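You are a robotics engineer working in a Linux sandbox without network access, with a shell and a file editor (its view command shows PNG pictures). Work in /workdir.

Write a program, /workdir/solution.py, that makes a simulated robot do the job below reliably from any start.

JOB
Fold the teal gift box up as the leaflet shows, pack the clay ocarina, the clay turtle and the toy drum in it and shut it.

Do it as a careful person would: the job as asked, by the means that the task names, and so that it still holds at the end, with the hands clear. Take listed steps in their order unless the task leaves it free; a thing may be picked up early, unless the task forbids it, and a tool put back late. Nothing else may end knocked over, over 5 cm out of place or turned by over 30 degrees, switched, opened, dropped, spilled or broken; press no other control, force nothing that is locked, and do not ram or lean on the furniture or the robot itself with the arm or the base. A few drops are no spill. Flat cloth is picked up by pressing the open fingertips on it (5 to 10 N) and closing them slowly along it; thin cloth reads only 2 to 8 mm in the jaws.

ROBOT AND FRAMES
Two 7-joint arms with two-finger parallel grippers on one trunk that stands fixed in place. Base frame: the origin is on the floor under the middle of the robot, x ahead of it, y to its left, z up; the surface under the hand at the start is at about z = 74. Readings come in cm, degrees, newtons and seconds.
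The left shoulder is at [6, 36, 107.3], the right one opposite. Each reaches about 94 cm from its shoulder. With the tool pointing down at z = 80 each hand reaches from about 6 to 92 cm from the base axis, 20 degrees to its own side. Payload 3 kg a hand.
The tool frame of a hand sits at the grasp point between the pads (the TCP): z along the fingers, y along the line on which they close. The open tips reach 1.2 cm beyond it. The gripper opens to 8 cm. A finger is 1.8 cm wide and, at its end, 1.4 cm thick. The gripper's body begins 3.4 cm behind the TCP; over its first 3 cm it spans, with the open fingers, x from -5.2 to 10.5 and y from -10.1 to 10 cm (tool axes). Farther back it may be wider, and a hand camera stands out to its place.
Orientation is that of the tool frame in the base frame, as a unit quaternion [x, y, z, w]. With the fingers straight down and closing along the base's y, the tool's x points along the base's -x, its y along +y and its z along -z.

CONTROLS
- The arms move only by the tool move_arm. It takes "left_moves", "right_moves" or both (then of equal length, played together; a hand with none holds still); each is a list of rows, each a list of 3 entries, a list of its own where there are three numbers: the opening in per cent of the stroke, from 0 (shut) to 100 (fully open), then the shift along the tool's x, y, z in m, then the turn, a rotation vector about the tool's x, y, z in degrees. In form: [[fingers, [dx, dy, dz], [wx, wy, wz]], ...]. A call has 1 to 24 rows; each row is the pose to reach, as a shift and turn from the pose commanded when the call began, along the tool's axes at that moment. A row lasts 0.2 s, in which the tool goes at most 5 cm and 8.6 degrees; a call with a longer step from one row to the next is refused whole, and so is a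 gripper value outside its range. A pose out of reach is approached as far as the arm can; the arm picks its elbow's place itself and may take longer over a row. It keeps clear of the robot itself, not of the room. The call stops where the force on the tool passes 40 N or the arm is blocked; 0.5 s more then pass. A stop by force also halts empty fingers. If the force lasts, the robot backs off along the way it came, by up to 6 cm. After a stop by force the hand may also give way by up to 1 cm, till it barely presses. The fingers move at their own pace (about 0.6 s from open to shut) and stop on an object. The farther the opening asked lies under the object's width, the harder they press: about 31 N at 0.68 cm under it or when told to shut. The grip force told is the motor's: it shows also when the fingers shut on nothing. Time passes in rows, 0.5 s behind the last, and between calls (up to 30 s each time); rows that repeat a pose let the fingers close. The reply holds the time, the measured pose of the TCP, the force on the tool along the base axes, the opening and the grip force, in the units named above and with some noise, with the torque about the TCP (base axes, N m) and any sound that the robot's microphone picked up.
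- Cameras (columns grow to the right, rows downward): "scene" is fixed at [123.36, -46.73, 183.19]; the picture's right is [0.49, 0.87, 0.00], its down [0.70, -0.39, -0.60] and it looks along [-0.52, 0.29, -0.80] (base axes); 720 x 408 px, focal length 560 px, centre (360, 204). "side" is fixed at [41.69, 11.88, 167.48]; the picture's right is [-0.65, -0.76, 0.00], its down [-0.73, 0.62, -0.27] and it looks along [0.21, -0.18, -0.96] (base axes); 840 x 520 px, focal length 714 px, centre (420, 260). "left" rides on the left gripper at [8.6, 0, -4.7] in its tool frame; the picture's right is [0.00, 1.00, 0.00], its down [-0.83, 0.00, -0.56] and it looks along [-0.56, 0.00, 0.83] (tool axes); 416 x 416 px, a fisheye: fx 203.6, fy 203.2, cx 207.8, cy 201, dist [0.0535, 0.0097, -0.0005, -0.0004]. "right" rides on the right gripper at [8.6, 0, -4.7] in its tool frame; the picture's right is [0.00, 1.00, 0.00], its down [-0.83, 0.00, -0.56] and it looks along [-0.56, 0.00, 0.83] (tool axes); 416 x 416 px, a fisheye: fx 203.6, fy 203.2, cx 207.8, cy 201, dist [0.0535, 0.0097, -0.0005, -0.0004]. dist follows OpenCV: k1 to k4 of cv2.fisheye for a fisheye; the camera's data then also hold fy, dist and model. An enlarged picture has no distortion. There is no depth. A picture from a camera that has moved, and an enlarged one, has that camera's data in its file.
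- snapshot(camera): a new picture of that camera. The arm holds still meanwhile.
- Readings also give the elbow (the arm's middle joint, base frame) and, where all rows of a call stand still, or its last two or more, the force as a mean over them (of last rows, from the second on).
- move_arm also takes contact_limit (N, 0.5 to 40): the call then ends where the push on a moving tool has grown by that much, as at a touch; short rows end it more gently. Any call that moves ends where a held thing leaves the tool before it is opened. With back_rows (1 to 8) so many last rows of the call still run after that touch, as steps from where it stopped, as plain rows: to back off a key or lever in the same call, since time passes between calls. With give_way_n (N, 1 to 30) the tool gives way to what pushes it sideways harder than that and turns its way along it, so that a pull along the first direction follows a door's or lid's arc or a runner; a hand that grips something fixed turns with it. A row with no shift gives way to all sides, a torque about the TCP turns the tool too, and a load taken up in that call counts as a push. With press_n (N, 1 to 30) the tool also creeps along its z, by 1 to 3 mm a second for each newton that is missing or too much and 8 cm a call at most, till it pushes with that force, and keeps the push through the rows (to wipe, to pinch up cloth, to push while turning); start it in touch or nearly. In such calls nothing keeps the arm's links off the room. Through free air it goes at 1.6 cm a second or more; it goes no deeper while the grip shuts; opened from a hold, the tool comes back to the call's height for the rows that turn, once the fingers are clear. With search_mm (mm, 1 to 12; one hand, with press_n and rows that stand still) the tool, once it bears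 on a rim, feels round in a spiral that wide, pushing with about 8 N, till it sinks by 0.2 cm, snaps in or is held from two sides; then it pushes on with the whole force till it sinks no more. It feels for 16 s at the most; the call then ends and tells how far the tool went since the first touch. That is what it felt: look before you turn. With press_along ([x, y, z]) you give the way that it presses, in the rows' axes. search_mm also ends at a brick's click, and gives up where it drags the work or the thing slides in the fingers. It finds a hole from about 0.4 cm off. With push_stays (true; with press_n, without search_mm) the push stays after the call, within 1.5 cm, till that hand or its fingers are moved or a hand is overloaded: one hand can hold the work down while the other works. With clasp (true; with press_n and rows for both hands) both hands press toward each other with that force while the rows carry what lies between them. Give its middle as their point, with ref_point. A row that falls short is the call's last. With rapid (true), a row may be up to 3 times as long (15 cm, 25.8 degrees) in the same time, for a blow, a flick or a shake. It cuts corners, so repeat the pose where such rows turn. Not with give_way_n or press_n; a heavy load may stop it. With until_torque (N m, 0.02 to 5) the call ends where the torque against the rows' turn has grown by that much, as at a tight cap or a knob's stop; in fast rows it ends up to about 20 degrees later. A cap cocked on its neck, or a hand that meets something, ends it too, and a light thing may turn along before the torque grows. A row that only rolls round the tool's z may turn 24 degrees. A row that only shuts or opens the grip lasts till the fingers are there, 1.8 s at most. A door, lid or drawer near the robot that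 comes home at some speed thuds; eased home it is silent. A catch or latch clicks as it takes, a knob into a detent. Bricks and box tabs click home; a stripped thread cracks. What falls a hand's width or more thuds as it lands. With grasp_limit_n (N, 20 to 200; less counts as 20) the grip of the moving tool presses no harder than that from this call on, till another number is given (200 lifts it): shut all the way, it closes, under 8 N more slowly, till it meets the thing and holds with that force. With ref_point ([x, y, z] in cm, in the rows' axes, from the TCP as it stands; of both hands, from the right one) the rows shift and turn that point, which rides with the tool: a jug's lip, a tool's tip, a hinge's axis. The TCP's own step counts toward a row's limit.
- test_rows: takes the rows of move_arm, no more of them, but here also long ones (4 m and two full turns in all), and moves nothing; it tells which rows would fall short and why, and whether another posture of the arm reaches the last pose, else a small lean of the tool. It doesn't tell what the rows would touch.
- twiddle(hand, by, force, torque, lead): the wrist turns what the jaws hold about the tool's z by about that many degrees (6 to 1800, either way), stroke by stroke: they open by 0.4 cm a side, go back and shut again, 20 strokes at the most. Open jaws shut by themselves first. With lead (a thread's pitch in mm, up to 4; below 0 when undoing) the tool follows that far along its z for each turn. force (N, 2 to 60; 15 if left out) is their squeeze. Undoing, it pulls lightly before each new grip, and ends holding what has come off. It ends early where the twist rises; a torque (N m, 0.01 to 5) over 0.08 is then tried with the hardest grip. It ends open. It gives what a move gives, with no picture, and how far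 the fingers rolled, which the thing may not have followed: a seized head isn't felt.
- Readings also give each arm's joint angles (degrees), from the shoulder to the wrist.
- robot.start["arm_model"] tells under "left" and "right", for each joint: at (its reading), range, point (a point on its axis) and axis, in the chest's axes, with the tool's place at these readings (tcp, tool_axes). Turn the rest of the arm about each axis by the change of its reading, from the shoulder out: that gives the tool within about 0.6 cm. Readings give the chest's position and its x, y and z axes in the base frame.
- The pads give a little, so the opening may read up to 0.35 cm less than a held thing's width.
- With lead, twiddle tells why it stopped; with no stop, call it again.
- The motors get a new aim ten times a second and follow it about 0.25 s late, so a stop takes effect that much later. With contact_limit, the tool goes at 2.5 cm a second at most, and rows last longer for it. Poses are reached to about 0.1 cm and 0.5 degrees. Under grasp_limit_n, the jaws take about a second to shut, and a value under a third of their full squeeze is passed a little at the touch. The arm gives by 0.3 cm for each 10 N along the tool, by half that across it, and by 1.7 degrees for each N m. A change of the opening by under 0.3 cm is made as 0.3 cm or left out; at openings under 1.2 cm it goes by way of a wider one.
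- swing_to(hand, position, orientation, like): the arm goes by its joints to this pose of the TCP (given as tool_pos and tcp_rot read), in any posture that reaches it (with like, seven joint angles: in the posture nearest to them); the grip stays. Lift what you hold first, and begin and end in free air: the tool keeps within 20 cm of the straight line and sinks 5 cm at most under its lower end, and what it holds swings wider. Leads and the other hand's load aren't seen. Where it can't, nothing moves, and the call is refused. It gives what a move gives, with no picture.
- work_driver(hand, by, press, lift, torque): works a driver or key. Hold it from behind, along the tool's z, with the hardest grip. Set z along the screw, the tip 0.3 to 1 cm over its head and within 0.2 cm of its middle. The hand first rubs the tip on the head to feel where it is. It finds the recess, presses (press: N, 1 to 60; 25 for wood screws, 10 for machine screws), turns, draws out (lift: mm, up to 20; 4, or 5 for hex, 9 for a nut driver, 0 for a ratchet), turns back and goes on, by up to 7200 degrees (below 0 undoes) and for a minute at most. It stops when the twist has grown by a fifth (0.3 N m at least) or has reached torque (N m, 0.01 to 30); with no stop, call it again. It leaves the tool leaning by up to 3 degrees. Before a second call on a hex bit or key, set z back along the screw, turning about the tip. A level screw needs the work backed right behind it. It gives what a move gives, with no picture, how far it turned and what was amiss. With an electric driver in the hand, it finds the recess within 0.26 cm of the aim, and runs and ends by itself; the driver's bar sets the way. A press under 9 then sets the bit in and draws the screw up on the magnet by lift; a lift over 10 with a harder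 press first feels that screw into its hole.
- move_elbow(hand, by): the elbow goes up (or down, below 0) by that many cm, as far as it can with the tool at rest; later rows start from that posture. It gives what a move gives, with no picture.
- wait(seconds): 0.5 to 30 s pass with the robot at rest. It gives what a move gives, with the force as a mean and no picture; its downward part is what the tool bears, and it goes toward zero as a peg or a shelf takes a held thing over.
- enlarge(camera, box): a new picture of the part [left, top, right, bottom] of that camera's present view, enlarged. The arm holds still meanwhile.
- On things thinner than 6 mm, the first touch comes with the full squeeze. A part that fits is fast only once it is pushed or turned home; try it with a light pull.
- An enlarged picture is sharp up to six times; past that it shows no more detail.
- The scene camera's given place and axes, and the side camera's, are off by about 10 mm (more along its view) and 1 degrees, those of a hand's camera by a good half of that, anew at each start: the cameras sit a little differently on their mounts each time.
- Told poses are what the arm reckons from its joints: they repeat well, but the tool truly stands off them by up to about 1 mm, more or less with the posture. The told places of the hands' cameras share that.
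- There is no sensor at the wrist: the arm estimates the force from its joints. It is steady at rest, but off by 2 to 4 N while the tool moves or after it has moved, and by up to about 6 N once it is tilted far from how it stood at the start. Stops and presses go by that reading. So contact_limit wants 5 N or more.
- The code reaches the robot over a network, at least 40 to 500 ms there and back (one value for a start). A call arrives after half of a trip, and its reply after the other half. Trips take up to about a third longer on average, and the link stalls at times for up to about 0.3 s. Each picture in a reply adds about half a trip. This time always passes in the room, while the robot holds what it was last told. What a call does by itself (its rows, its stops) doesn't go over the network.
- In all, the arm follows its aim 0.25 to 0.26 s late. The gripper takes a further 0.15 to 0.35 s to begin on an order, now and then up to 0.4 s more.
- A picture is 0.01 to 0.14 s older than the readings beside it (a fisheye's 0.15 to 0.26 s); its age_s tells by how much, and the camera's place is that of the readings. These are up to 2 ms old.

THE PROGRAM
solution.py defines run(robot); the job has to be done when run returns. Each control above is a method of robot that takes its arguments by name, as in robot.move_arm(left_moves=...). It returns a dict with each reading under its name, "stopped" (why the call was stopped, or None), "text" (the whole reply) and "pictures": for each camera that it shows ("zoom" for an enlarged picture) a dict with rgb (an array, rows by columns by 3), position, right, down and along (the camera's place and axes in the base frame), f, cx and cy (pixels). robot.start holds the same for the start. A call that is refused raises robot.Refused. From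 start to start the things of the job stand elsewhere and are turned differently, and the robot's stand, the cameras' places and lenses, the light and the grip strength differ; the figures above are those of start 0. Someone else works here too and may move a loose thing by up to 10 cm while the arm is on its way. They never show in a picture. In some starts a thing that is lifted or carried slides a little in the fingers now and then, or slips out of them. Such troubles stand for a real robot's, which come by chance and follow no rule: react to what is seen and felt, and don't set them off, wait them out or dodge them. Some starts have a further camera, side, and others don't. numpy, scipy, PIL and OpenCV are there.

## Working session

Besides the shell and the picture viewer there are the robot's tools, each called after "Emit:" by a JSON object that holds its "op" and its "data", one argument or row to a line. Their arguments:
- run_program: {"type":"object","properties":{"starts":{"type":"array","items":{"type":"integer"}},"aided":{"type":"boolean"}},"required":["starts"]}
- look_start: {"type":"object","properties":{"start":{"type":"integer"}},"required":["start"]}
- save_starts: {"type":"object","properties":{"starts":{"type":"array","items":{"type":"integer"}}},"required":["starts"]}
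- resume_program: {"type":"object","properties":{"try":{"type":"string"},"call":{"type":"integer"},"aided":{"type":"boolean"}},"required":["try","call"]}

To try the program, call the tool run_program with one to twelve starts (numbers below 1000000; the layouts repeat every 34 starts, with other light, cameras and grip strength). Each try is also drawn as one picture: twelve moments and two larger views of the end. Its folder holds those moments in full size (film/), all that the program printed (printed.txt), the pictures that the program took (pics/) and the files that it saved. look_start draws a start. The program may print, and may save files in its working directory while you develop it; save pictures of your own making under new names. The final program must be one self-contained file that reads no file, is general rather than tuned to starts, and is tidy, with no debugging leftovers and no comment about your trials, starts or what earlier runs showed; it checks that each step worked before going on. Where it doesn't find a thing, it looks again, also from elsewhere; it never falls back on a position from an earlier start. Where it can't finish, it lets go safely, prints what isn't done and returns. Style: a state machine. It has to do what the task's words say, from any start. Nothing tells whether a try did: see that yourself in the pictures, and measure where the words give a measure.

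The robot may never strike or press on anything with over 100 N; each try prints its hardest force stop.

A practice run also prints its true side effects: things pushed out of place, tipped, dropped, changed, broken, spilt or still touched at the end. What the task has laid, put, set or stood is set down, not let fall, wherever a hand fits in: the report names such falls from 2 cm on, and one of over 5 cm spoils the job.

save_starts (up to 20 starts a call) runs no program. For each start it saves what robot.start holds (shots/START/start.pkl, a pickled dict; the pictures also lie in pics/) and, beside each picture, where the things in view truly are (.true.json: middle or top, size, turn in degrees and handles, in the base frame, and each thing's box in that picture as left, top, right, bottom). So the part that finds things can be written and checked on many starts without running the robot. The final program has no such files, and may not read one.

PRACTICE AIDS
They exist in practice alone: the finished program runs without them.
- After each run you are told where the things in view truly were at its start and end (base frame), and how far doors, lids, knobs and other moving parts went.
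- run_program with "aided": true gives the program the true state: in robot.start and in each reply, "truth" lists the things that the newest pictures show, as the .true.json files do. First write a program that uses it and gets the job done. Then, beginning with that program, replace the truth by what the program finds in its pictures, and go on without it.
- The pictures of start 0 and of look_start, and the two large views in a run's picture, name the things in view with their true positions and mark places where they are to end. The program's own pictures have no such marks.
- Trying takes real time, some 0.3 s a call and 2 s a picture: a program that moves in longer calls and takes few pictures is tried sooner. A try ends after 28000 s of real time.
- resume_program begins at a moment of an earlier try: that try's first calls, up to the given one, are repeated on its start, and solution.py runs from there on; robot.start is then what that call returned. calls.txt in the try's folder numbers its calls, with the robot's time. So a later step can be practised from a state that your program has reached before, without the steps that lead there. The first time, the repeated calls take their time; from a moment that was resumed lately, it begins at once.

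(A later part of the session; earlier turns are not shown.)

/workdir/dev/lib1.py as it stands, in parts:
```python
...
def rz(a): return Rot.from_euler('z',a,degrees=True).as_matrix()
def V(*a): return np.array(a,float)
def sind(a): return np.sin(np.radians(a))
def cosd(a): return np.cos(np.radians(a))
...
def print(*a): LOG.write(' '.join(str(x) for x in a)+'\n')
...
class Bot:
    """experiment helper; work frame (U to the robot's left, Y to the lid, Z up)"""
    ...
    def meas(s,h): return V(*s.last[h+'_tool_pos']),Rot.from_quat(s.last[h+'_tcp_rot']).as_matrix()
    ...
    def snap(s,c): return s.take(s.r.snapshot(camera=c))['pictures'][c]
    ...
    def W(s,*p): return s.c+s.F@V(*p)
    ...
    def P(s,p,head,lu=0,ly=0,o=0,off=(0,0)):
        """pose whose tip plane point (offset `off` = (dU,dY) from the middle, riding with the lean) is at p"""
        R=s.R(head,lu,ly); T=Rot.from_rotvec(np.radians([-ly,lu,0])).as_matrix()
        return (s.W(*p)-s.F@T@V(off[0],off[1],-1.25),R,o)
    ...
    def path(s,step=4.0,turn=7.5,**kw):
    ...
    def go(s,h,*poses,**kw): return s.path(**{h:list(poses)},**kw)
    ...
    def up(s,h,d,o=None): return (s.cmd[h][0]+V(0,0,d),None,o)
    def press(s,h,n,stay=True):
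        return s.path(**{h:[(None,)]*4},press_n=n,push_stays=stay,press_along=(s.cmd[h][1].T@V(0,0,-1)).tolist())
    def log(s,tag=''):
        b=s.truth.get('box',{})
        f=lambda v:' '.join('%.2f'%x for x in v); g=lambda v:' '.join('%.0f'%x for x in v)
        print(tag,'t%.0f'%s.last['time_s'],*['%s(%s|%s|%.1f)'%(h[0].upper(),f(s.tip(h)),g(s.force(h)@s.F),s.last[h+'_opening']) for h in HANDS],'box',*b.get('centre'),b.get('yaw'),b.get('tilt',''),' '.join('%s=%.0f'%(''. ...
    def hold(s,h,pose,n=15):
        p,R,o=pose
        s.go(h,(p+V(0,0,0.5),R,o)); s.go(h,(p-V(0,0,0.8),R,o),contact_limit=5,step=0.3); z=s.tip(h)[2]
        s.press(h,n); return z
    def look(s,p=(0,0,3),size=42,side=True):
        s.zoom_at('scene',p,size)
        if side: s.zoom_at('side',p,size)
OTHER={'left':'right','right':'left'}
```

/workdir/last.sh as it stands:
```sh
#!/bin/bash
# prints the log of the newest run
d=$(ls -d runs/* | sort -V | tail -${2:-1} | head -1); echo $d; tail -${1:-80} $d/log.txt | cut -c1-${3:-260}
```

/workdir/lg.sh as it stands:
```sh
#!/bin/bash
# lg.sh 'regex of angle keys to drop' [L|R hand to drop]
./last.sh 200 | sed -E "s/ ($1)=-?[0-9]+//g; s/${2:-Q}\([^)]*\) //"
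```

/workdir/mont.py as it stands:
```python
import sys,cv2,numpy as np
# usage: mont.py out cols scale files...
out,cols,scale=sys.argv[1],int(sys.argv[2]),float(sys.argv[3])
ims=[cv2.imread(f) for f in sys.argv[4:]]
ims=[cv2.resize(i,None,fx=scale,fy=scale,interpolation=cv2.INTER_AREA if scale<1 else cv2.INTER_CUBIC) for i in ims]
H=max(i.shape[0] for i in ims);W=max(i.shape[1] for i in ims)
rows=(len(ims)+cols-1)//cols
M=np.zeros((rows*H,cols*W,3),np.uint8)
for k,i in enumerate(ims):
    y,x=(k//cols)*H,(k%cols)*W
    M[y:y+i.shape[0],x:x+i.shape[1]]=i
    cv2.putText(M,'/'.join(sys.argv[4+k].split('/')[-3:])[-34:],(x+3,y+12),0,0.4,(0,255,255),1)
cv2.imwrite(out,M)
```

Emit:
{"op": "resume_program", "data": {
  "try": "024_start2",
  "call": 265,
  "aided": true
}}

```text
start 2: the program ran to its end; ended at 497 s after 32 calls; force stops 0; side effects: none; picture: runs/025_start2/film.png
truly, at the start (base frame, cm): teal gift box middle [59.5, -3.9, 74.1], turned 91.0 degrees; clay ocarina middle [64.4, 14.5, 75.1], turned -19.0 degrees; teal gift box inside top [59.3, -3.9, 74.3], turned 91.0 degrees; clay turtle middle [65.9, 21.5, 75.1], turned 170.0 degrees; toy drum middle [43.8, 14.4, 75.1], turned 152.0 degrees; leaflet middle [59.8, 38.0, 87.3], turned 5.0 degrees; teal gift box left back ear middle [50.0, -14.4, 74.1], turned to 0.0 degrees (shut 90.0, open 0.0); teal gift box left side middle [59.7, -14.1, 74.1], turned to -0.0 degrees (shut 90.0, open 0.0); teal gift box back wall middle [49.7, -4.2, 74.1], turned to -0.0 degrees (shut 90.0, open 0.0); teal gift box left lid wing middle [40.5, -13.5, 74.1], turned to 0.0 degrees (shut 90.0, open 0.0); teal gift box lid middle [40.5, -4.4, 74.1], turned to 0.0 degrees (shut 90.0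, open 0.0); teal gift box left front ear middle [69.5, -13.9, 74.1], turned to -0.0 degrees (shut 90.0, open 0.0); teal gift box right back ear middle [49.5, 6.0, 74.1], turned to 0.0 degrees (shut 90.0, open 0.0); teal gift box front wall middle [69.2, -3.7, 74.1], turned to -0.0 degrees (shut 90.0, open 0.0); teal gift box lid flap middle [31.8, -4.6, 74.1], turned to 0.0 degrees (shut 90.0, open 0.0); teal gift box right lid wing middle [40.0, 4.7, 74.1], turned to 0.0 degrees (shut 90.0, open 0.0)
truly, at the end (base frame, cm): teal gift box middle [56.5, -3.7, 74.1], turned 91.0 degrees; clay ocarina middle [64.4, 14.5, 75.1], turned -19.0 degrees; teal gift box inside top [56.4, -3.7, 74.3], turned 91.0 degrees; clay turtle middle [65.9, 21.5, 75.1], turned 170.0 degrees; toy drum middle [43.8, 14.4, 75.1], turned 152.0 degrees; teal gift box left side middle [56.7, -11.3, 76.7], turned to 89.1 degrees (shut 90.0, open 0.0); leaflet middle [59.8, 38.0, 87.3], turned 5.0 degrees; teal gift box right side middle [56.3, 4.0, 76.7], turned to 89.1 degrees (shut 90.0, open 0.0); teal gift box right front ear middle [63.3, 1.3, 76.7], turned to 89.6 degrees (shut 90.0, open 0.0); teal gift box left back ear middle [49.5, -8.7, 76.7], turned to 82.9 degrees (shut 90.0, open 0.0); teal gift box wall top middle [63.4, -3.5, 79.3], turned to 87.6 degrees (shut 90.0, open 0.0); teal gift box front wall middle [63.7, -3.5, 76.7], turned to 89.4 degrees (shut 90.0, open 0.0); teal gift box inner wall middle [63.0, -3.5, 76.8], turned to 91.6 degrees (shut 90.0, open 0.0); teal gift box left lid wing middle [38.4, -11.1, 78.4], turned to 95.0 degrees (shut 90.0, open 0.0); teal gift box right back ear middle [49.3, 1.0, 76.7], turned to 83.2 degrees (shut 90.0, open 0.0);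 teal gift box back wall middle [46.8, -3.9, 74.3], turned to 2.3 degrees (shut 90.0, open 0.0)
truly, parts that move: teal gift box left back ear turns from 90 (shut) to 0 (open) degrees: 0 at the start, 0 to 82.9 on the way, 82.9 at the end; teal gift box left side turns from 90 (shut) to 0 (open) degrees: -0 at the start, -0 to 89.1 on the way, 89.1 at the end; teal gift box back wall turns from 90 (shut) to 0 (open) degrees: -0 at the start, -0.1 to 2.3 on the way, 2.3 at the end; teal gift box left lid wing turns from 90 (shut) to 0 (open) degrees: 0 at the start, 0 to 95 on the way, 95 at the end; teal gift box lid turns from 90 (shut) to 0 (open) degrees: 0 at the start, -0.8 to 53.9 on the way, 16 at the end; teal gift box left front ear turns from 90 (shut) to 0 (open) degrees: -0 at the start, -0 to 89.6 on the way, 89.6 at the end; teal gift box right back ear turns from 90 (shut) to 0 (open) degrees: 0 at the start, 0 to 83.2 on the way, 83.2 at the end; teal gift box front wall turns from 90 (shut) to 0 (open) degrees: -0 at the start, -0 to 90.5 on the way, 89.4 at the end
```

```bash
cd /workdir; ./lg.sh 'lbe|rbe|iw|lfe|rfe|ls|rs|wt'; d=$(ls -d runs/* | tail -1); python3 mont.py v/a.png 3 0.65 $(ls $d/pics/*zoom.png | tail -6); tail -1 $d/calls.txt
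```

```text
runs/025_start2
held 5.27 t452 L(3.05 -7.59 5.21|1 2 16|6.0) R(-0.06 27.92 2.06|0 -1 1|0.0) box 56.4 -3.6 74.4 91.0 2 fw=89 llw=95 lf=98 rlw=95
edge t455 L(3.04 -7.59 5.21|0 2 15|6.0) R(-0.06 26.96 0.14|-0 1 -0|0.0) box 56.4 -3.7 74.4 91.0 2 fw=89 llw=95 l=-1 lf=110 rlw=95
push t456 L(3.03 -7.61 5.21|0 1 15|6.0) R(-0.04 26.83 -0.02|-1 7 2|0.0) box 56.5 -3.7 74.3 91.0 1 fw=89 llw=95 l=-1 lf=111 rlw=95
(8, 8) t458 L(3.01 -7.68 5.22|1 1 17|6.0) R(-0.04 26.21 4.16|0 3 -2|0.0) box 56.6 -3.7 74.2 91.0 1 fw=89 llw=95 l=7 lf=101 rlw=95
(22, 18) t461 L(3.01 -7.70 5.22|-1 0 16|6.0) R(-0.01 23.08 10.18|2 4 0|0.0) box 56.6 -3.6 74.2 91.0 0 fw=90 llw=95 l=26 lf=98 rlw=95
(45, 25) t465 L(3.02 -7.72 5.20|-1 -2 16|6.0) R(0.02 16.16 15.13|1 1 -2|0.0) box 56.6 -3.7 74.4 91.0 2 fw=90 llw=95 l=54 lf=98 rlw=95
(72, 25) t468 L(2.99 -7.62 5.21|1 2 16|6.0) R(-0.00 8.52 16.17|2 1 -0|0.0) box 56.6 -3.7 74.2 91.0 0 bw=2 fw=89 llw=95 rlw=95
  TEXT ['right hand out of reach, approached as far as the arm can: row 6 (row 6: the arm would meet the other arm; short by 0.4 cm and 0.0 degrees)']
(88, 37) t470 L(2.99 -7.62 5.21|1 2 15|6.0) R(-0.04 6.24 15.81|1 1 -0|0.0) box 56.6 -3.7 74.2 91.0 0 bw=2 fw=89 llw=95 rlw=95
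holder off t473 L(22.14 -7.72 13.28|-1 0 1|6.0) R(-0.04 6.26 15.76|2 1 -0|0.0) box 56.5 -3.7 74.1 91.0 0 bw=2 fw=89 llw=95 l=16 rlw=95
(90, 52) t476 L(22.03 -7.73 13.30|-2 -0 0|6.0) R(-0.09 -0.15 11.90|1 -0 -0|0.0) box 56.5 -3.7 74.1 91.0 0 bw=2 fw=89 llw=95 l=16
(90, 66) t478 L(22.03 -7.75 13.29|-2 -0 0|6.0) R(0.05 -1.59 9.82|2 2 -0|0.0) box 56.5 -3.7 74.1 91.0 0 bw=2 fw=89 l=16 rlw=95
(90, 74) t480 L(22.03 -7.74 13.29|-2 -1 0|6.0) R(0.04 -2.19 8.46|1 1 -0|0.0) box 56.5 -3.7 74.1 91.0 0 bw=2 fw=89 l=16
(90, 82) t482 L(22.03 -7.74 13.29|-2 -1 0|6.0) R(0.06 -2.45 6.99|1 -0 1|0.0) box 56.5 -3.7 74.1 91.0 0 bw=2 fw=89 l=16
(90, 88) t483 L(22.03 -7.74 13.29|-2 -1 0|6.0) R(0.07 -2.61 5.80|0 -0 1|0.0) box 56.5 -3.7 74.1 91.0 0 bw=2 fw=89 l=16
press 6 t484 L(22.03 -7.74 13.29|-2 -1 0|6.0) R(0.06 -2.61 4.94|1 -1 0|0.0) box 56.5 -3.7 74.1 91.0 0 bw=2 fw=89 l=16
[]
press 14 t486 L(22.03 -7.74 13.29|-2 -1 0|6.0) R(0.09 -2.62 3.16|1 0 1|0.0) box 56.5 -3.7 74.1 91.0 0 bw=2 fw=89 l=16
[]
off t491 L(22.04 -7.75 13.28|-1 -1 -0|6.0) R(-20.01 0.07 15.98|1 -2 -1|0.0) box 56.5 -3.7 74.1 91.0 0 bw=2 fw=89 llw=95
end t491 L(22.04 -7.75 13.28|-1 -1 -0|6.0) R(-20.01 0.07 15.98|1 -2 -1|0.0) box 56.5 -3.7 74.1 91.0 0 bw=2 fw=89 llw=95
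297 496.5 s enlarge
```

View /workdir/runs/025_start2/film.png

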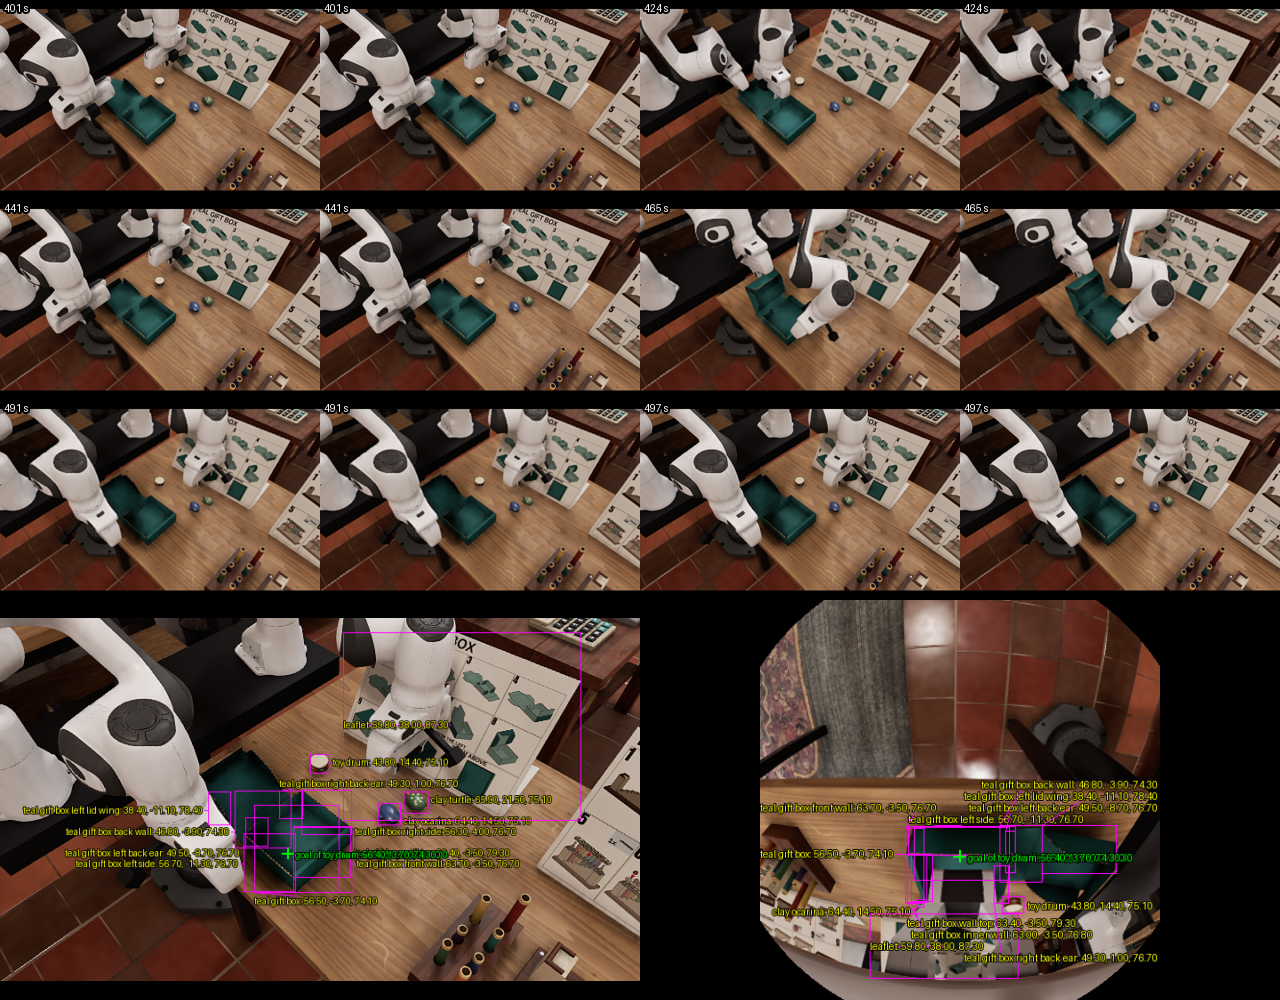

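```bash
cd /workdir
cat >> dev/lib1.py <<'E'
def Q(B,p,head,lean=0,roll=0,o=0,off=0):
    """lean: about the closing axis, top toward the camera; roll: about the heading, top toward head+90; off: point along head+90 on the tip plane"""
    T=rz(head)@Rot.from_euler('x',-roll,degrees=True).as_matrix()@Rot.from_euler('y',lean,degrees=True).as_matrix()
    x=B.F@T[:,0]; z=-B.F@T[:,2]
    return (B.W(*p)-B.F@T@V(0,off,-1.25),np.c_[x,np.cross(z,x),z],o)
Bot.Q=Q
E
cat > dev/f11.py <<'E'
def run(robot):
    B=Bot(robot); Q=B.Q; P=B.P
    H=lambda o,dz=0:Q((7.65,-3.5,3.2+dz),270,20,0,o)
    def G(b,o=0,dz=0,psi=0):
        roll=np.interp(b,[0,40,90],[8,30,30]); r=1.7+dz; a=b+psi
        return Q((-3,7.16+5.11*cosd(b)+13.2*cosd(a)-r*sind(roll),0.15+5.11*sind(b)+13.2*sind(a)+r*cosd(roll)),180,10,roll,o)
    B.path(left=[H(5,10),H(5)],right=[G(0,5,9),G(0,5)])
    B.go('left',H(0),H(0),grasp_limit_n=50); r=B.go('right',G(0),G(0),grasp_limit_n=30); B.log('gripped')
    for a0,a1 in ((0,20),(20,50),(50,88)):
        B.go('right',*[G(a,0,0,np.interp(a,[0,20,80,88],[0,8,8,2])) for a in np.arange(a0+2,a1+1,2)]); B.log('c%d'%a1)
    B.look((0,3,8),48,False)
    B.go('right',*[G(a) for a in np.arange(86,23,-4)]); B.log('down')
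    B.go('right',G(24,3),G(24,6),G(24,6,5)); B.snap('side'); B.log('released')
    def A(b,psi,r,roll,o=7):
        a=b+psi
        return Q((-2,7.16+5.11*cosd(b)+r*cosd(a)+0.15*sind(a),0.15+5.11*sind(b)+r*sind(a)-0.15*cosd(a)-1.5*max(0,cosd(a))),180,10,-roll,o,-o/2)
    keys=[(17,0,14.6,20),(17,0,13.4,20),(28,8,13.2,20),(50,15,12.6,15),(72,20,11.5,10),(82,28,11,5),None,(90,45,10.5,0),(90,60,10,0),(90,70,10,0),(90,78,10,0),(90,86,10,0)]
    p=A(*keys[0]); B.go('right',(p[0]+V(0,0,7),p[1],7),p); B.log('behind'); k0=keys[0]
    for k1 in keys[1:]:
        if k1 is None:
            B.look((0,3,8),48)
            B.go('left',H(4),(None,)); B.go('left',H(4,3.5),Q((16,-10,8),270,20,0,4),Q((22,-8,14),270,0,0,4)); B.log('holder off'); continue
        n=int(abs(k1[0]+k1[1]-k0[0]-k0[1])/2)+1
        ks=[V(*k0)+(V(*k1)-V(*k0))*t for t in np.linspace(0,1,n+1)[1:]]
        r=B.go('right',*[A(*k,o=np.interp(k[1],[45,60],[7,2])) for k in ks]); k0=k1; B.log(str(k1[:2]))
        if k1[1] in (60,70): B.look((0,0,6),30,False)
        if r['stopped']: break
    for n in (6,14):
        r=B.press('right',n,False); B.log('press %d'%n); print([l for l in r['text'].split('\n') if l.startswith('heard')])
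    B.go('right',B.up('right',3),step=0.3); B.go('right',B.up('right',12),P((-22,0,20),180)); B.log('off')
    B.r.wait(seconds=5); B.look((0,0,5),34); B.log('end')
E
cat dev/lib1.py dev/f11.py > solution.py
```

```text
(no output)
```

Emit:
{"op": "resume_program", "data": {
  "try": "024_start2",
  "call": 265,
  "aided": true
}}

```text
start 2: the program ran to its end; ended at 514 s after 37 calls; force stops 1, the hardest at 46 N; side effects: none; picture: runs/026_start2/film.png
truly, at the start (base frame, cm): teal gift box middle [59.5, -3.9, 74.1], turned 91.0 degrees; clay ocarina middle [64.4, 14.5, 75.1], turned -19.0 degrees; teal gift box inside top [59.3, -3.9, 74.3], turned 91.0 degrees; clay turtle middle [65.9, 21.5, 75.1], turned 170.0 degrees; toy drum middle [43.8, 14.4, 75.1], turned 152.0 degrees; leaflet middle [59.8, 38.0, 87.3], turned 5.0 degrees; teal gift box left back ear middle [50.0, -14.4, 74.1], turned to 0.0 degrees (shut 90.0, open 0.0); teal gift box left side middle [59.7, -14.1, 74.1], turned to -0.0 degrees (shut 90.0, open 0.0); teal gift box back wall middle [49.7, -4.2, 74.1], turned to -0.0 degrees (shut 90.0, open 0.0); teal gift box left lid wing middle [40.5, -13.5, 74.1], turned to 0.0 degrees (shut 90.0, open 0.0); teal gift box lid middle [40.5, -4.4, 74.1], turned to 0.0 degrees (shut 90.0, open 0.0); teal gift box left front ear middle [69.5, -13.9, 74.1], turned to -0.0 degrees (shut 90.0, open 0.0); teal gift box right back ear middle [49.5, 6.0, 74.1], turned to 0.0 degrees (shut 90.0, open 0.0); teal gift box front wall middle [69.2, -3.7, 74.1], turned to -0.0 degrees (shut 90.0, open 0.0); teal gift box lid flap middle [31.8, -4.6, 74.1], turned to 0.0 degrees (shut 90.0, open 0.0); teal gift box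 right lid wing middle [40.0, 4.7, 74.1], turned to 0.0 degrees (shut 90.0, open 0.0)
truly, at the end (base frame, cm): teal gift box middle [79.3, 2.7, 74.1], turned 107.0 degrees; clay ocarina middle [64.4, 14.5, 75.1], turned -19.0 degrees; teal gift box inside top [79.2, 2.6, 74.3], turned 107.0 degrees; clay turtle middle [65.9, 21.5, 75.1], turned 170.0 degrees; toy drum middle [43.8, 14.4, 75.1], turned 152.0 degrees; teal gift box right lid wing middle [61.2, 4.6, 81.0], turned to 95.0 degrees (shut 90.0, open 0.0); teal gift box right back ear middle [71.1, 5.2, 76.7], turned to 83.3 degrees (shut 90.0, open 0.0); teal gift box right side middle [77.2, 10.0, 76.7], turned to 90.1 degrees (shut 90.0, open 0.0); leaflet middle [59.8, 38.0, 87.3], turned 5.0 degrees; teal gift box lid middle [62.4, -2.4, 79.2], turned to 16.9 degrees (shut 90.0, open 0.0); teal gift box left lid wing middle [65.2, -8.9, 81.0], turned to 94.9 degrees (shut 90.0, open 0.0); teal gift box lid flap middle [57.5, -3.8, 84.8], turned to 69.0 degrees (shut 90.0, open 0.0); teal gift box back wall middle [70.1, -0.1, 74.9], turned to 16.0 degrees (shut 90.0, open 0.0); teal gift box left back ear middle [73.9, -4.0, 76.7], turned to 83.1 degrees (shut 90.0, open 0.0); teal gift box wall top middle [85.9, 4.6, 79.3], turned to 87.5 degrees (shut 90.0, open 0.0); teal gift box inner wall middle [85.5, 4.5, 76.8], turned to 91.7 degrees (shut 90.0, open 0.0)
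truly, parts that move: teal gift box left back ear turns from 90 (shut) to 0 (open) degrees: 0 at the start, 0 to 88.8 on the way, 83.1 at the end; teal gift box left side turns from 90 (shut) to 0 (open) degrees: -0 at the start, -0 to 89.1 on the way, 89.1 at the end; teal gift box back wall turns from 90 (shut) to 0 (open) degrees: -0 at the start, -0 to 90.5 on the way, 16 at the end; teal gift box left lid wing turns from 90 (shut) to 0 (open) degrees: 0 at the start, 0 to 95 on the way, 94.9 at the end; teal gift box lid turns from 90 (shut) to 0 (open) degrees: 0 at the start, 0 to 40.9 on the way, 16.9 at the end; teal gift box left front ear turns from 90 (shut) to 0 (open) degrees: -0 at the start, -0 to -0 on the way, -0 at the end; teal gift box right back ear turns from 90 (shut) to 0 (open) degrees: 0 at the start, 0 to 90 on the way, 83.3 at the end; teal gift box front wall turns from 90 (shut) to 0 (open) degrees: -0 at the start, -0 to 89.4 on the way, 89.4 at the end
```

```bash
cd /workdir; ./lg.sh 'lbe|rbe|iw|lfe|rfe|ls|rs|wt|fw' L; d=$(ls -d runs/* | tail -1); python3 mont.py v/a.png 3 0.65 $(ls $d/pics/*zoom.png | tail -7 | sed 3d); tail -1 $d/calls.txt
```

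```text
runs/026_start2
gripped t452 R(-3.07 25.29 1.93|1 -2 0|0.3) box 56.4 -3.5 74.2 91.0 0 llw=95 lf=98 rlw=95
c20 t455 R(-3.06 23.07 9.78|-1 3 -1|0.3) box 56.4 -3.5 74.2 91.0 0 llw=95 l=13 lf=81 rlw=95
c50 t458 R(-3.02 16.55 16.81|-2 2 -1|0.3) box 56.4 -3.5 74.2 91.0 0 bw=45 llw=95 l=15 lf=61 rlw=95
c88 t463 R(-3.03 6.45 19.98|-1 2 2|0.3) box 56.4 -3.5 74.2 91.0 0 bw=79 llw=95 l=14 lf=28 rlw=95
down t467 R(-3.03 23.02 9.76|-3 2 5|0.3) box 56.4 -3.5 74.2 91.0 0 bw=24 llw=95 l=2 lf=87 rlw=95
released t468 R(-3.08 21.43 13.90|-0 0 -0|6.0) box 56.3 -3.5 74.2 91.0 0 bw=23 llw=95 l=2 lf=79 rlw=95
behind t472 R(-2.04 22.74 5.57|2 -0 -1|7.0) box 56.4 -3.5 74.2 91.0 0 bw=18 llw=95 l=1 lf=91 rlw=95
(17, 0) t472 R(-2.08 21.63 5.19|3 0 -1|7.0) box 56.3 -3.5 74.2 91.0 0 bw=17 llw=95 l=1 lf=105 rlw=95
(28, 8) t475 R(-2.01 19.17 10.18|0 -1 -2|7.0) box 56.3 -3.6 74.2 91.0 0 bw=30 llw=95 l=3 lf=79 rlw=95
(50, 15) t479 R(-2.01 12.54 15.71|2 1 -2|7.0) box 56.3 -3.5 74.2 91.0 0 bw=56 llw=95 l=6 lf=79 rlw=95
(72, 20) t482 R(-2.03 5.03 17.07|2 0 -1|7.0) box 56.3 -3.5 74.2 91.0 0 bw=79 llw=95 l=10 lf=79 rlw=95
(82, 28) t485 R(-1.97 0.73 15.83|1 1 1|7.1) box 56.4 -3.5 74.2 91.0 0 bw=90 llw=95 l=16 lf=79 rlw=95
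holder off t489 R(-1.96 0.73 15.83|1 -0 -1|7.0) box 67.8 0.1 74.1 107.0 0 bw=56 llw=95 l=6 lf=80 rlw=95
(90, 45) t492 R(-2.02 -3.68 12.68|0 1 1|7.0) box 74.8 2.0 74.2 109.0 0 bw=45 llw=95 l=5 lf=84 rlw=95
(90, 60) t494 R(-2.00 -2.37 10.26|0 -1 0|2.0) box 79.1 2.5 74.2 107.0 0 bw=34 llw=95 l=2 lf=79 rlw=95
(90, 70) t497 R(-1.92 -2.95 8.81|0 7 5|2.1) box 79.3 2.6 74.3 107.0 1 bw=7 llw=95 l=36 lf=81 rlw=95
  SHORT right 0.78
(90, 78) t499 R(-1.92 -3.00 8.02|-4 22 19|2.4) box 79.3 2.6 74.3 107.0 1 bw=1 llw=95 l=41 lf=86 rlw=95
STOP stopped in row 4 (right hand): the force on the tool passed its limit at 46 N (the readings are from after the stop); the commanded pose is now the measured one
(90, 86) t500 R(-1.83 -2.68 7.64|1 7 6|2.3) box 79.4 2.6 74.3 107.0 1 bw=1 llw=95 l=39 lf=90 rlw=95
press 6 t501 R(-1.83 -2.70 7.68|0 6 6|2.3) box 79.4 2.6 74.3 107.0 1 bw=1 llw=95 l=39 lf=90 rlw=95
[]
press 14 t503 R(-1.89 -2.54 7.41|-2 13 13|2.3) box 79.4 2.7 74.3 107.0 1 bw=1 llw=95 l=38 lf=91 rlw=95
[]
STOP stopped in row 10 (right hand): the held thing left the tool; the commanded pose is now the measured one
off t508 R(-22.02 -0.04 20.00|2 0 1|0.0) box 79.3 2.7 74.1 107.0 0 bw=16 llw=95 l=17 lf=69 rlw=95
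end t508 R(-22.02 -0.04 20.00|2 0 1|0.0) box 79.3 2.7 74.1 107.0 0 bw=16 llw=95 l=17 lf=69 rlw=95
302 513.7 s enlarge
```

```bash
cd /workdir
cat > dev/f12.py <<'E'
def lid_hold(B,g,y,tilt=0):
    s=SG[g]; r=y-7.16
    H=lambda a,dz=0:B.Q((s*4.4,7.16+r*cosd(a),0.45+r*sind(a)+dz),90-90*s,10,0,4)
    if tilt: B.go(g,H(tilt,8),*[H(a) for a in np.arange(tilt+8,5,-4)])
    else: B.go(g,H(0,9),H(0,2))
    z=B.hold(g,H(0,0.15),24); B.log('held %.2f'%z)
    return H
def find_edge(B,h,T,edge):
    B.go(h,T(edge+1.5,9,0),T(edge+1,1.5,0),T(edge+1,0.03,0))
    d0=B.cmd[h][0].copy(); out=T(edge+2,0.03,0)[0]-d0
    B.go(h,T(edge-1.2,0.03,0),contact_limit=5,step=0.15); B.log('edge')
    return edge+1+(B.meas(h)[0]-d0)@out
def arc(T,hinge,length,push):
    def A(a):
        r=length+np.interp(a,[0,30,70,110],[-push,-push,-0.55,-1.2])
        return T(hinge+r*cosd(a)+0.15*sind(a),0.18+r*sind(a)-0.15*cosd(a),a)
    return A
def over(B,h,A,a0):
    for a0,a1,da in ((a0,54,3),(54,90,4),(90,165,5)):
        B.go(h,*[A(a) for a in np.arange(a0+da,a1+1,da)]); B.log('a%d'%a1)
    B.press(h,14,False); B.r.wait(seconds=1.5); B.log('press')
    B.go(h,*[A(a) for a in np.arange(160,69,-10)]); B.go(h,B.up(h,5)); B.log('off')
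def run(robot):
    B=Bot(robot); P=B.P; Q=B.Q
    lid_hold(B,'left',16.8)
    TF=lambda d,z,a:Q((-4.4,d,z),180,np.interp(a,[50,90,150],[0,8,4]),-np.interp(a,[10,50,100,150],[0,15,10,0]),0,1.25)
    hinge=find_edge(B,'right',TF,29.9)-4.3; A=arc(TF,hinge,4.3,0.4); d=hinge-25.57
    B.go('right',A(0)); B.go('right',*[A(a) for a in np.arange(3,55,3)]); B.go('right',*[A(a) for a in np.arange(58,103,4)]); B.log('flap up')
    B.go('right',A(60),TF(30,3.5,20),TF(30,9,0))
    H=lambda o,dz=0:Q((7.65,-3.5+d,3.2+dz),270,20,0,o)
    B.go('left',B.up('left',9),Q((12,8,13),0,10,0,5),H(5,10),H(5))
    def G(b,o=0,dz=0,psi=0,dy=0):
        roll=np.interp(b,[0,40,90],[0,25,30]); r=1.5+dz; a=b+psi
        return Q((-3,d+dy+7.16+5.11*cosd(b)+13.25*cosd(a)-r*sind(roll),0.15+5.11*sind(b)+13.25*sind(a)+r*cosd(roll)),180,10,roll,o)
    B.go('left',H(0),H(0),grasp_limit_n=50)
    B.go('right',G(0,8,8,dy=1),G(0,8,dy=1)); B.go('right',*[G(0,o,dy=o/8) for o in np.arange(7.5,0.9,-0.5)])
    B.go('right',G(0),G(0),grasp_limit_n=30); B.log('gripped')
    for a0,a1 in ((0,20),(20,50),(50,92)):
        B.go('right',*[G(a,0,0,np.interp(a,[0,20,70,92],[0,6,6,6])) for a in np.arange(a0+2,a1+1,2)]); B.log('c%d'%a1)
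    B.go('right',*[G(a) for a in np.arange(88,27,-4)]); B.log('down')
    B.go('right',G(28,3),G(28,7),G(28,7,6)); B.snap('side'); B.log('released')
    B.go('left',H(4),(None,)); B.go('left',H(4,9),Q((12,8,16),0,10,0,5)); B.go('right',Q((-16,24,16),180,0,0,0)); B.look((0,10,4),48); B.log('free')
    lid_hold(B,'left',16.8,26)
    A=arc(TF,hinge,4.3,0.7)
    B.go('right',TF(31.5,10,0),TF(31.5,0.6,0),A(15)); B.log('at flap'); over(B,'right',A,15)
    for h in ('left','right'):
        s=SG[h]; g=OTHER[h]
        H=lid_hold(B,g,19); B.go(h,B.up(h,9))
        def T(d,z,a):
            t=np.interp(a,[50,95],[0,1])
            return P((s*d,20.2,z),90-90*s*t,s*np.interp(a,[10,50,95],[0,15,10]),0,0,(-s*(1.25-0.35*t+0.3*sind(180*t)),0))
        A=arc(T,find_edge(B,h,T,11.47)-4.28,4.28,0.27); B.go(h,A(0)); over(B,h,A,0)
    B.go('right',P((-20,14,14),180))
    B.go('left',*[H(a) for a in np.arange(3,34,3)],H(33,8)); B.go('left',P((20,8,16),90)); B.look((0,10,3),50); B.log('end')
E
cat dev/lib1.py dev/f12.py > solution.py
```

```text
(no output)
```

Emit:
{"op": "resume_program", "data": {
  "try": "022_start2",
  "call": 186,
  "aided": true
}}

```text
start 2: the program ran to its end; ended at 453 s after 75 calls; force stops 0; side effects: none; picture: runs/027_start2/film.png
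truly, at the start (base frame, cm): teal gift box middle [59.5, -3.9, 74.1], turned 91.0 degrees; clay ocarina middle [64.4, 14.5, 75.1], turned -19.0 degrees; teal gift box inside top [59.3, -3.9, 74.3], turned 91.0 degrees; clay turtle middle [65.9, 21.5, 75.1], turned 170.0 degrees; toy drum middle [43.8, 14.4, 75.1], turned 152.0 degrees; leaflet middle [59.8, 38.0, 87.3], turned 5.0 degrees; teal gift box left back ear middle [50.0, -14.4, 74.1], turned to 0.0 degrees (shut 90.0, open 0.0); teal gift box left side middle [59.7, -14.1, 74.1], turned to -0.0 degrees (shut 90.0, open 0.0); teal gift box back wall middle [49.7, -4.2, 74.1], turned to -0.0 degrees (shut 90.0, open 0.0); teal gift box left lid wing middle [40.5, -13.5, 74.1], turned to 0.0 degrees (shut 90.0, open 0.0); teal gift box lid middle [40.5, -4.4, 74.1], turned to 0.0 degrees (shut 90.0, open 0.0); teal gift box left front ear middle [69.5, -13.9, 74.1], turned to -0.0 degrees (shut 90.0, open 0.0); teal gift box right back ear middle [49.5, 6.0, 74.1], turned to 0.0 degrees (shut 90.0, open 0.0); teal gift box front wall middle [69.2, -3.7, 74.1], turned to -0.0 degrees (shut 90.0, open 0.0); teal gift box lid flap middle [31.8, -4.6, 74.1], turned to 0.0 degrees (shut 90.0, open 0.0); teal gift box right lid wing middle [40.0, 4.7, 74.1], turned to 0.0 degrees (shut 90.0, open 0.0)
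truly, at the end (base frame, cm): teal gift box middle [56.0, -3.7, 74.1], turned 92.0 degrees; clay ocarina middle [64.4, 14.5, 75.1], turned -19.0 degrees; teal gift box inside top [55.8, -3.7, 74.3], turned 92.0 degrees; clay turtle middle [65.9, 21.5, 75.1], turned 170.0 degrees; toy drum middle [43.8, 14.4, 75.1], turned 152.0 degrees; teal gift box left lid wing middle [39.3, -13.3, 80.9], turned to 17.9 degrees (shut 90.0, open 0.0); teal gift box right lid wing middle [38.7, 4.7, 81.0], turned to 22.4 degrees (shut 90.0, open 0.0); teal gift box right side middle [55.7, 4.0, 76.7], turned to 89.5 degrees (shut 90.0, open 0.0); teal gift box left back ear middle [49.0, -8.8, 76.7], turned to 82.7 degrees (shut 90.0, open 0.0); teal gift box right back ear middle [48.7, 0.9, 76.7], turned to 83.4 degrees (shut 90.0, open 0.0); teal gift box lid flap middle [34.5, -4.5, 85.9], turned to 87.3 degrees (shut 90.0, open 0.0); teal gift box lid middle [38.8, -4.3, 80.3], turned to 8.5 degrees (shut 90.0, open 0.0); teal gift box left side middle [56.3, -11.4, 76.7], turned to 89.0 degrees (shut 90.0, open 0.0); teal gift box back wall middle [46.6, -4.0, 75.3], turned to 26.6 degrees (shut 90.0, open 0.0); teal gift box right front ear middle [62.7, 1.3, 76.7], turned to 89.6 degrees (shut 90.0, open 0.0); leaflet middle [59.8, 38.0, 87.3], turned 5.0 degrees
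truly, parts that move: teal gift box left back ear turns from 90 (shut) to 0 (open) degrees: 0 at the start, 0 to 83.2 on the way, 82.7 at the end; teal gift box left side turns from 90 (shut) to 0 (open) degrees: -0 at the start, -0 to 89.1 on the way, 89 at the end; teal gift box back wall turns from 90 (shut) to 0 (open) degrees: -0 at the start, -0 to 76 on the way, 26.6 at the end; teal gift box left lid wing turns from 90 (shut) to 0 (open) degrees: 0 at the start, 0 to 17.9 on the way, 17.9 at the end; teal gift box lid turns from 90 (shut) to 0 (open) degrees: 0 at the start, 0 to 15 on the way, 8.5 at the end; teal gift box left front ear turns from 90 (shut) to 0 (open) degrees: -0 at the start, -0 to 89.6 on the way, 89.6 at the end; teal gift box right back ear turns from 90 (shut) to 0 (open) degrees: 0 at the start, 0 to 88.7 on the way, 83.4 at the end; teal gift box front wall turns from 90 (shut) to 0 (open) degrees: -0 at the start, -0 to 89.4 on the way, 89.4 at the end
```

```bash
cd /workdir; ./lg.sh 'lbe|rbe|iw|lfe|rfe|ls|rs|wt|fw'; d=$(ls -d runs/* | tail -1); python3 mont.py v/a.png 2 0.7 $(ls $d/pics/*zoom.png | tail -4); tail -1 $d/calls.txt
```

```text
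runs/027_start2
held 0.44 t297 L(4.39 16.77 0.38|2 4 25|4.0) R(-17.96 -3.76 14.05|1 -1 2|0.0) box 56.3 -3.8 74.2 91.0 0 rlw=1
edge t304 L(4.39 16.76 0.39|2 4 23|4.0) R(-4.41 31.22 0.07|1 0 -0|0.0) box 56.3 -3.8 74.2 91.0 0 rlw=1
flap up t312 L(4.38 16.65 0.39|3 2 24|4.0) R(-4.43 26.43 3.19|-1 3 2|0.0) box 56.4 -3.7 74.2 91.0 0 lf=97 rlw=1
gripped t328 L(7.64 -3.31 3.21|-1 1 -1|0.3) R(-2.97 25.49 1.59|3 -2 1|0.3) box 56.4 -3.8 74.2 91.0 0 lf=90 rlw=1
c20 t330 L(7.67 -3.35 3.25|-1 0 -1|0.3) R(-3.03 23.53 9.09|2 -2 0|0.3) box 56.4 -3.8 74.2 92.0 1 l=12 lf=75 rlw=1
c50 t334 L(7.69 -3.39 3.26|-1 -1 0|0.3) R(-2.93 17.25 16.35|1 2 3|0.3) box 56.4 -3.8 74.2 91.0 1 l=15 lf=58 rlw=1
  TEXT ['right hand out of reach, approached as far as the arm can: row 17 (row 17: the arm would meet the other arm; short by 0.6 cm and 0.0 degrees)']
c92 t338 L(7.68 -3.41 3.26|-2 -0 -0|0.3) R(-2.96 7.61 19.75|1 1 2|0.3) box 56.4 -3.8 74.2 91.0 0 bw=76 l=13 lf=30
  TEXT ['right hand out of reach, approached as far as the arm can: row 1 (row 1: the arm would meet the other arm; short by 0.4 cm and 0.0 degrees)']
down t339 L(7.67 -3.39 3.25|-2 -1 -0|0.3) R(-2.96 7.61 19.76|0 1 2|0.3) box 56.4 -3.8 74.2 91.0 0 bw=76 l=13 lf=30
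released t341 L(7.70 -3.36 3.20|-1 0 -1|0.3) R(-3.08 21.12 15.87|-1 1 0|7.0) box 56.4 -3.7 74.2 91.0 0 bw=23 l=15 lf=46
free t348 L(12.01 8.04 16.00|-1 -0 1|5.0) R(-15.95 24.06 16.01|1 -0 -1|0.0) box 56.4 -3.7 74.1 91.0 0 bw=23 l=15 lf=46 rlw=1
held 0.45 t355 L(4.39 16.78 0.39|3 6 25|4.0) R(-15.93 24.09 16.03|-0 -0 -1|0.0) box 55.5 -3.9 78.0 91.0 30 bw=28 l=3 lf=47 rlw=1
at flap t358 L(4.38 16.78 0.39|4 7 23|4.0) R(-4.37 30.43 0.90|0 0 -0|0.0) box 55.5 -3.9 77.9 91.0 30 bw=28 l=2 lf=47 rlw=1
a54 t361 L(4.38 16.77 0.39|4 6 22|4.0) R(-4.32 29.20 2.71|2 -0 -2|0.0) box 55.5 -3.9 77.9 91.0 30 bw=28 l=2 lf=54 rlw=1
a90 t364 L(4.38 16.77 0.39|4 7 23|4.0) R(-4.38 27.17 3.37|0 2 2|0.0) box 55.5 -3.9 77.9 91.0 30 bw=28 l=2 lf=84 rlw=1
a165 t367 L(4.38 16.77 0.39|4 7 23|4.0) R(-4.37 23.98 1.21|1 -1 3|0.0) box 55.5 -3.9 77.9 91.0 30 bw=28 l=2 lf=162 rlw=1
press t369 L(4.38 16.77 0.39|4 6 23|4.0) R(-4.35 23.81 0.59|-1 -3 9|0.0) box 55.5 -3.9 77.9 91.0 30 bw=28 l=2 lf=172 rlw=1
off t375 L(4.37 16.76 0.39|4 5 24|4.0) R(-4.43 28.47 8.01|2 -0 -1|0.0) box 55.5 -3.9 77.9 91.0 30 bw=28 l=2 lf=97 rlw=1
held 0.44 t380 L(4.37 16.76 0.39|3 5 24|4.0) R(-4.33 19.07 0.39|1 6 23|4.0) box 55.5 -3.9 77.9 91.0 30 bw=28 l=2 lf=97 rlw=1
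edge t388 L(12.76 20.26 0.05|-1 0 -0|0.0) R(-4.33 19.06 0.39|1 6 24|4.0) box 55.5 -3.9 77.9 91.0 30 bw=28 l=2 lf=97 rlw=1
a54 t393 L(11.07 20.01 3.05|7 -2 3|0.0) R(-4.35 19.04 0.39|1 6 24|4.0) box 55.6 -3.9 77.9 91.0 30 bw=28 l=2 lf=97 rlw=51
a90 t397 L(8.40 20.15 3.40|-1 1 -1|0.0) R(-4.35 19.04 0.39|2 6 23|4.0) box 55.6 -3.9 77.9 91.0 30 bw=28 l=2 lf=97 rlw=22
a165 t401 L(5.20 20.16 0.95|-1 0 -1|0.0) R(-4.35 19.03 0.39|1 5 23|4.0) box 55.6 -3.9 77.9 91.0 30 bw=28 l=2 lf=97 rlw=22
press t402 L(5.19 20.21 0.42|3 4 14|0.0) R(-4.35 19.03 0.39|0 5 23|4.0) box 55.6 -3.9 77.9 91.0 30 bw=28 l=2 lf=97 rlw=22
off t409 L(9.99 20.21 7.85|-2 -0 -0|0.0) R(-4.35 19.03 0.39|-1 5 23|4.0) box 55.6 -3.9 77.9 91.0 30 bw=28 l=2 lf=97 rlw=22
held 0.44 t415 L(4.40 18.97 0.39|3 3 24|4.0) R(-4.35 19.02 0.39|-1 4 23|4.0) box 55.6 -3.9 77.9 91.0 30 bw=28 l=2 lf=97 rlw=22
edge t423 L(4.40 18.97 0.39|3 3 25|4.0) R(-12.86 20.17 0.15|0 -1 -1|0.0) box 55.6 -3.9 77.9 91.0 30 bw=28 l=2 lf=97 rlw=22
a54 t428 L(4.40 18.97 0.39|3 3 25|4.0) R(-10.90 20.18 2.81|0 -1 -0|0.0) box 55.6 -3.9 77.9 91.0 30 bw=28 llw=18 l=2 lf=97 rlw=22
a90 t432 L(4.39 18.96 0.39|3 3 25|4.0) R(-8.51 20.24 3.40|1 0 0|0.0) box 55.6 -3.9 77.9 91.0 30 bw=28 llw=18 l=2 lf=97 rlw=22
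a165 t436 L(4.39 18.96 0.39|3 3 25|4.0) R(-5.34 20.25 1.02|1 -2 2|0.0) box 55.6 -3.9 77.9 91.0 30 bw=28 llw=18 l=2 lf=97 rlw=22
press t437 L(4.39 18.96 0.39|3 3 24|4.0) R(-5.30 20.18 0.41|0 -0 15|0.0) box 55.6 -3.9 77.9 91.0 30 bw=28 llw=18 l=2 lf=97 rlw=22
off t444 L(4.38 18.96 0.39|3 3 25|4.0) R(-10.14 20.24 7.97|1 -2 -1|0.0) box 55.6 -3.9 77.9 91.0 30 bw=28 llw=18 l=2 lf=97 rlw=22
end t453 L(20.01 7.98 15.96|-2 -1 -0|0.0) R(-19.92 13.99 14.10|2 -2 -0|0.0) box 56.0 -3.7 74.1 92.0 0 bw=27 llw=18 l=8 lf=87 rlw=22
261 453.0 s enlarge
```

```bash
cd /workdir
cat > dev/f13.py <<'E'
def lid_hold(B,g,y,tilt=0):
    s=SG[g]; r=y-7.16
    H=lambda a,dz=0:B.Q((s*4.4,7.16+r*cosd(a)-dz*sind(a),0.45+r*sind(a)+dz*cosd(a)),90-90*s,10,-s*min(a,30),4)
    if tilt: B.go(g,H(tilt,9),*[H(a) for a in np.arange(tilt+8,5,-4)])
    else: B.go(g,H(0,9),H(0,2))
    z=B.hold(g,H(0,0.15),24); B.log('held %.2f'%z)
    return H
def top_hold(B,g,n=15,d=0):
    s=SG[g]; H=lambda z:B.Q((s*6,-7.1+d,z),270,15,0,8,-s*4.7)
    B.go(g,H(13),H(7.2)); z=B.hold(g,H(5.9),n); B.log('top %.2f'%z)
def lift(B,h,T,edge,length,push):
    B.go(h,T(edge+1.5,9,0),T(edge+1,1.5,0),T(edge+1,0.0,0))
    d0=B.cmd[h][0].copy(); out=T(edge+2,0.0,0)[0]-d0
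    B.go(h,T(edge-1.2,0.0,0),contact_limit=5,step=0.15); B.log('edge')
    hinge=edge+1+(B.meas(h)[0]-d0)@out-length; r=length-push
    A=lambda a:T(hinge+r*cosd(a)+0.15*sind(a),0.15+r*sind(a)-0.15*cosd(a),np.interp(a,[10,50],[0,15]))
    B.go(h,A(0)); B.go(h,*[A(a) for a in np.arange(3,49,3)]); B.log('lifted')
    B.go(h,T(hinge+length+1,2.2,10),step=1); B.log('let go')
    return hinge
def push_over(B,h,S,hinge,length,top,press=0):
    def C(a):
        r=length+np.interp(a,[15,50,90,150],[-0.25,-0.8,-1.2,-1.3])
        return S(hinge+r*cosd(a)+0.15*sind(a),0.15+r*sind(a)-0.15*cosd(a)-np.interp(a,[15,50,75],[0.6,0.4,0]),a)
    B.go(h,S(hinge+length+1,2.2,15),S(hinge+length+0.8,0.5,15),C(15))
    B.go(h,*[C(a) for a in np.arange(20,61,4)]); B.log('c60')
    B.go(h,*[C(a) for a in np.arange(65,top+1,5)]); B.log('c%d'%top)
    if press: B.press(h,press,False); B.r.wait(seconds=1.5); B.log('press')
    B.go(h,*[C(a) for a in np.arange(top-5,(69 if press else 40),-10)]); B.go(h,B.up(h,6)); B.log('off')
def run(robot):
    B=Bot(robot); P=B.P; Q=B.Q
    h,g='left','right'; s=SG[h]; head=90-90*s
    lid_hold(B,g,16.8)
    TF=lambda d,z,roll:Q((s*4.4,d,z),head,0,s*roll,0,-s*1.25)
    SF=lambda d,z,a:Q((s*4.4,d,z),head,np.interp(a,[50,90,150],[0,8,4]),s*np.interp(a,[15,50,100,150],[8,15,10,0]),0,-s*1.25)
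    hinge=lift(B,h,TF,29.9,4.3,0.4); d=hinge-25.57
    push_over(B,h,SF,hinge,4.3,100)
    B.go(g,B.up(g,9),Q((-s*12,8,13),180-head,10,0,8)); top_hold(B,g,15,d)
    def G(b,o=0,dz=0,psi=0,dy=0):
        roll=np.interp(b,[0,40],[0,12]); r=1.5+dz; a=b+psi
        return Q((s*3,d+dy+7.16+5.11*cosd(b)+13.25*cosd(a)-r*sind(roll),0.15+5.11*sind(b)+13.25*sind(a)+r*cosd(roll)),head,10,-s*roll,o)
    B.go(h,G(0,8,8,dy=1),G(0,8,dy=1)); B.go(h,*[G(0,o,dy=o/8) for o in np.arange(7.5,0.9,-0.5)])
    B.go(h,G(0),G(0),grasp_limit_n=30); B.log('gripped')
    for a0,a1 in ((0,20),(20,50),(50,92)):
        B.go(h,*[G(a,0,0,np.interp(a,[0,20,70,92],[0,6,6,6])) for a in np.arange(a0+2,a1+1,2)]); B.log('c%d'%a1)
    B.go(h,*[G(a) for a in np.arange(88,31,-4)]); B.log('down')
    B.go(h,G(32,3),G(32,7),G(32,7,6)); B.snap('side'); B.log('released')
    B.go(g,B.up(g,9),Q((-s*12,8,18),180-head,10,0,4)); B.go(h,Q((s*16,24,16),head,0,0,0)); B.log('free')
    lid_hold(B,g,16.8,28)
    B.go(h,SF(31.5,10,15)); push_over(B,h,SF,hinge,4.3,165,14)
    for k in (g,h):
        t=SG[k]
        H=lid_hold(B,OTHER[k],19); B.go(k,B.up(k,9))
        hinge=lift(B,k,lambda d,z,roll:Q((t*d,20.2,z),90,0,-t*roll,0,t*1.25),11.47,4.28,0.27)
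        push_over(B,k,lambda d,z,a:P((t*d,20.2,z),90-90*t,t*9,0,0,(-t*0.9,0)),hinge,4.28,165,14)
    B.go(h,P((s*20,14,14),head))
    B.go(g,*[H(a) for a in np.arange(3,37,3)],H(36,8)); B.go(g,P((-s*20,8,20),180-head)); B.look((0,10,3),50); B.log('end')
E
cat dev/lib1.py dev/f13.py > solution.py
```

```text
(no output)
```

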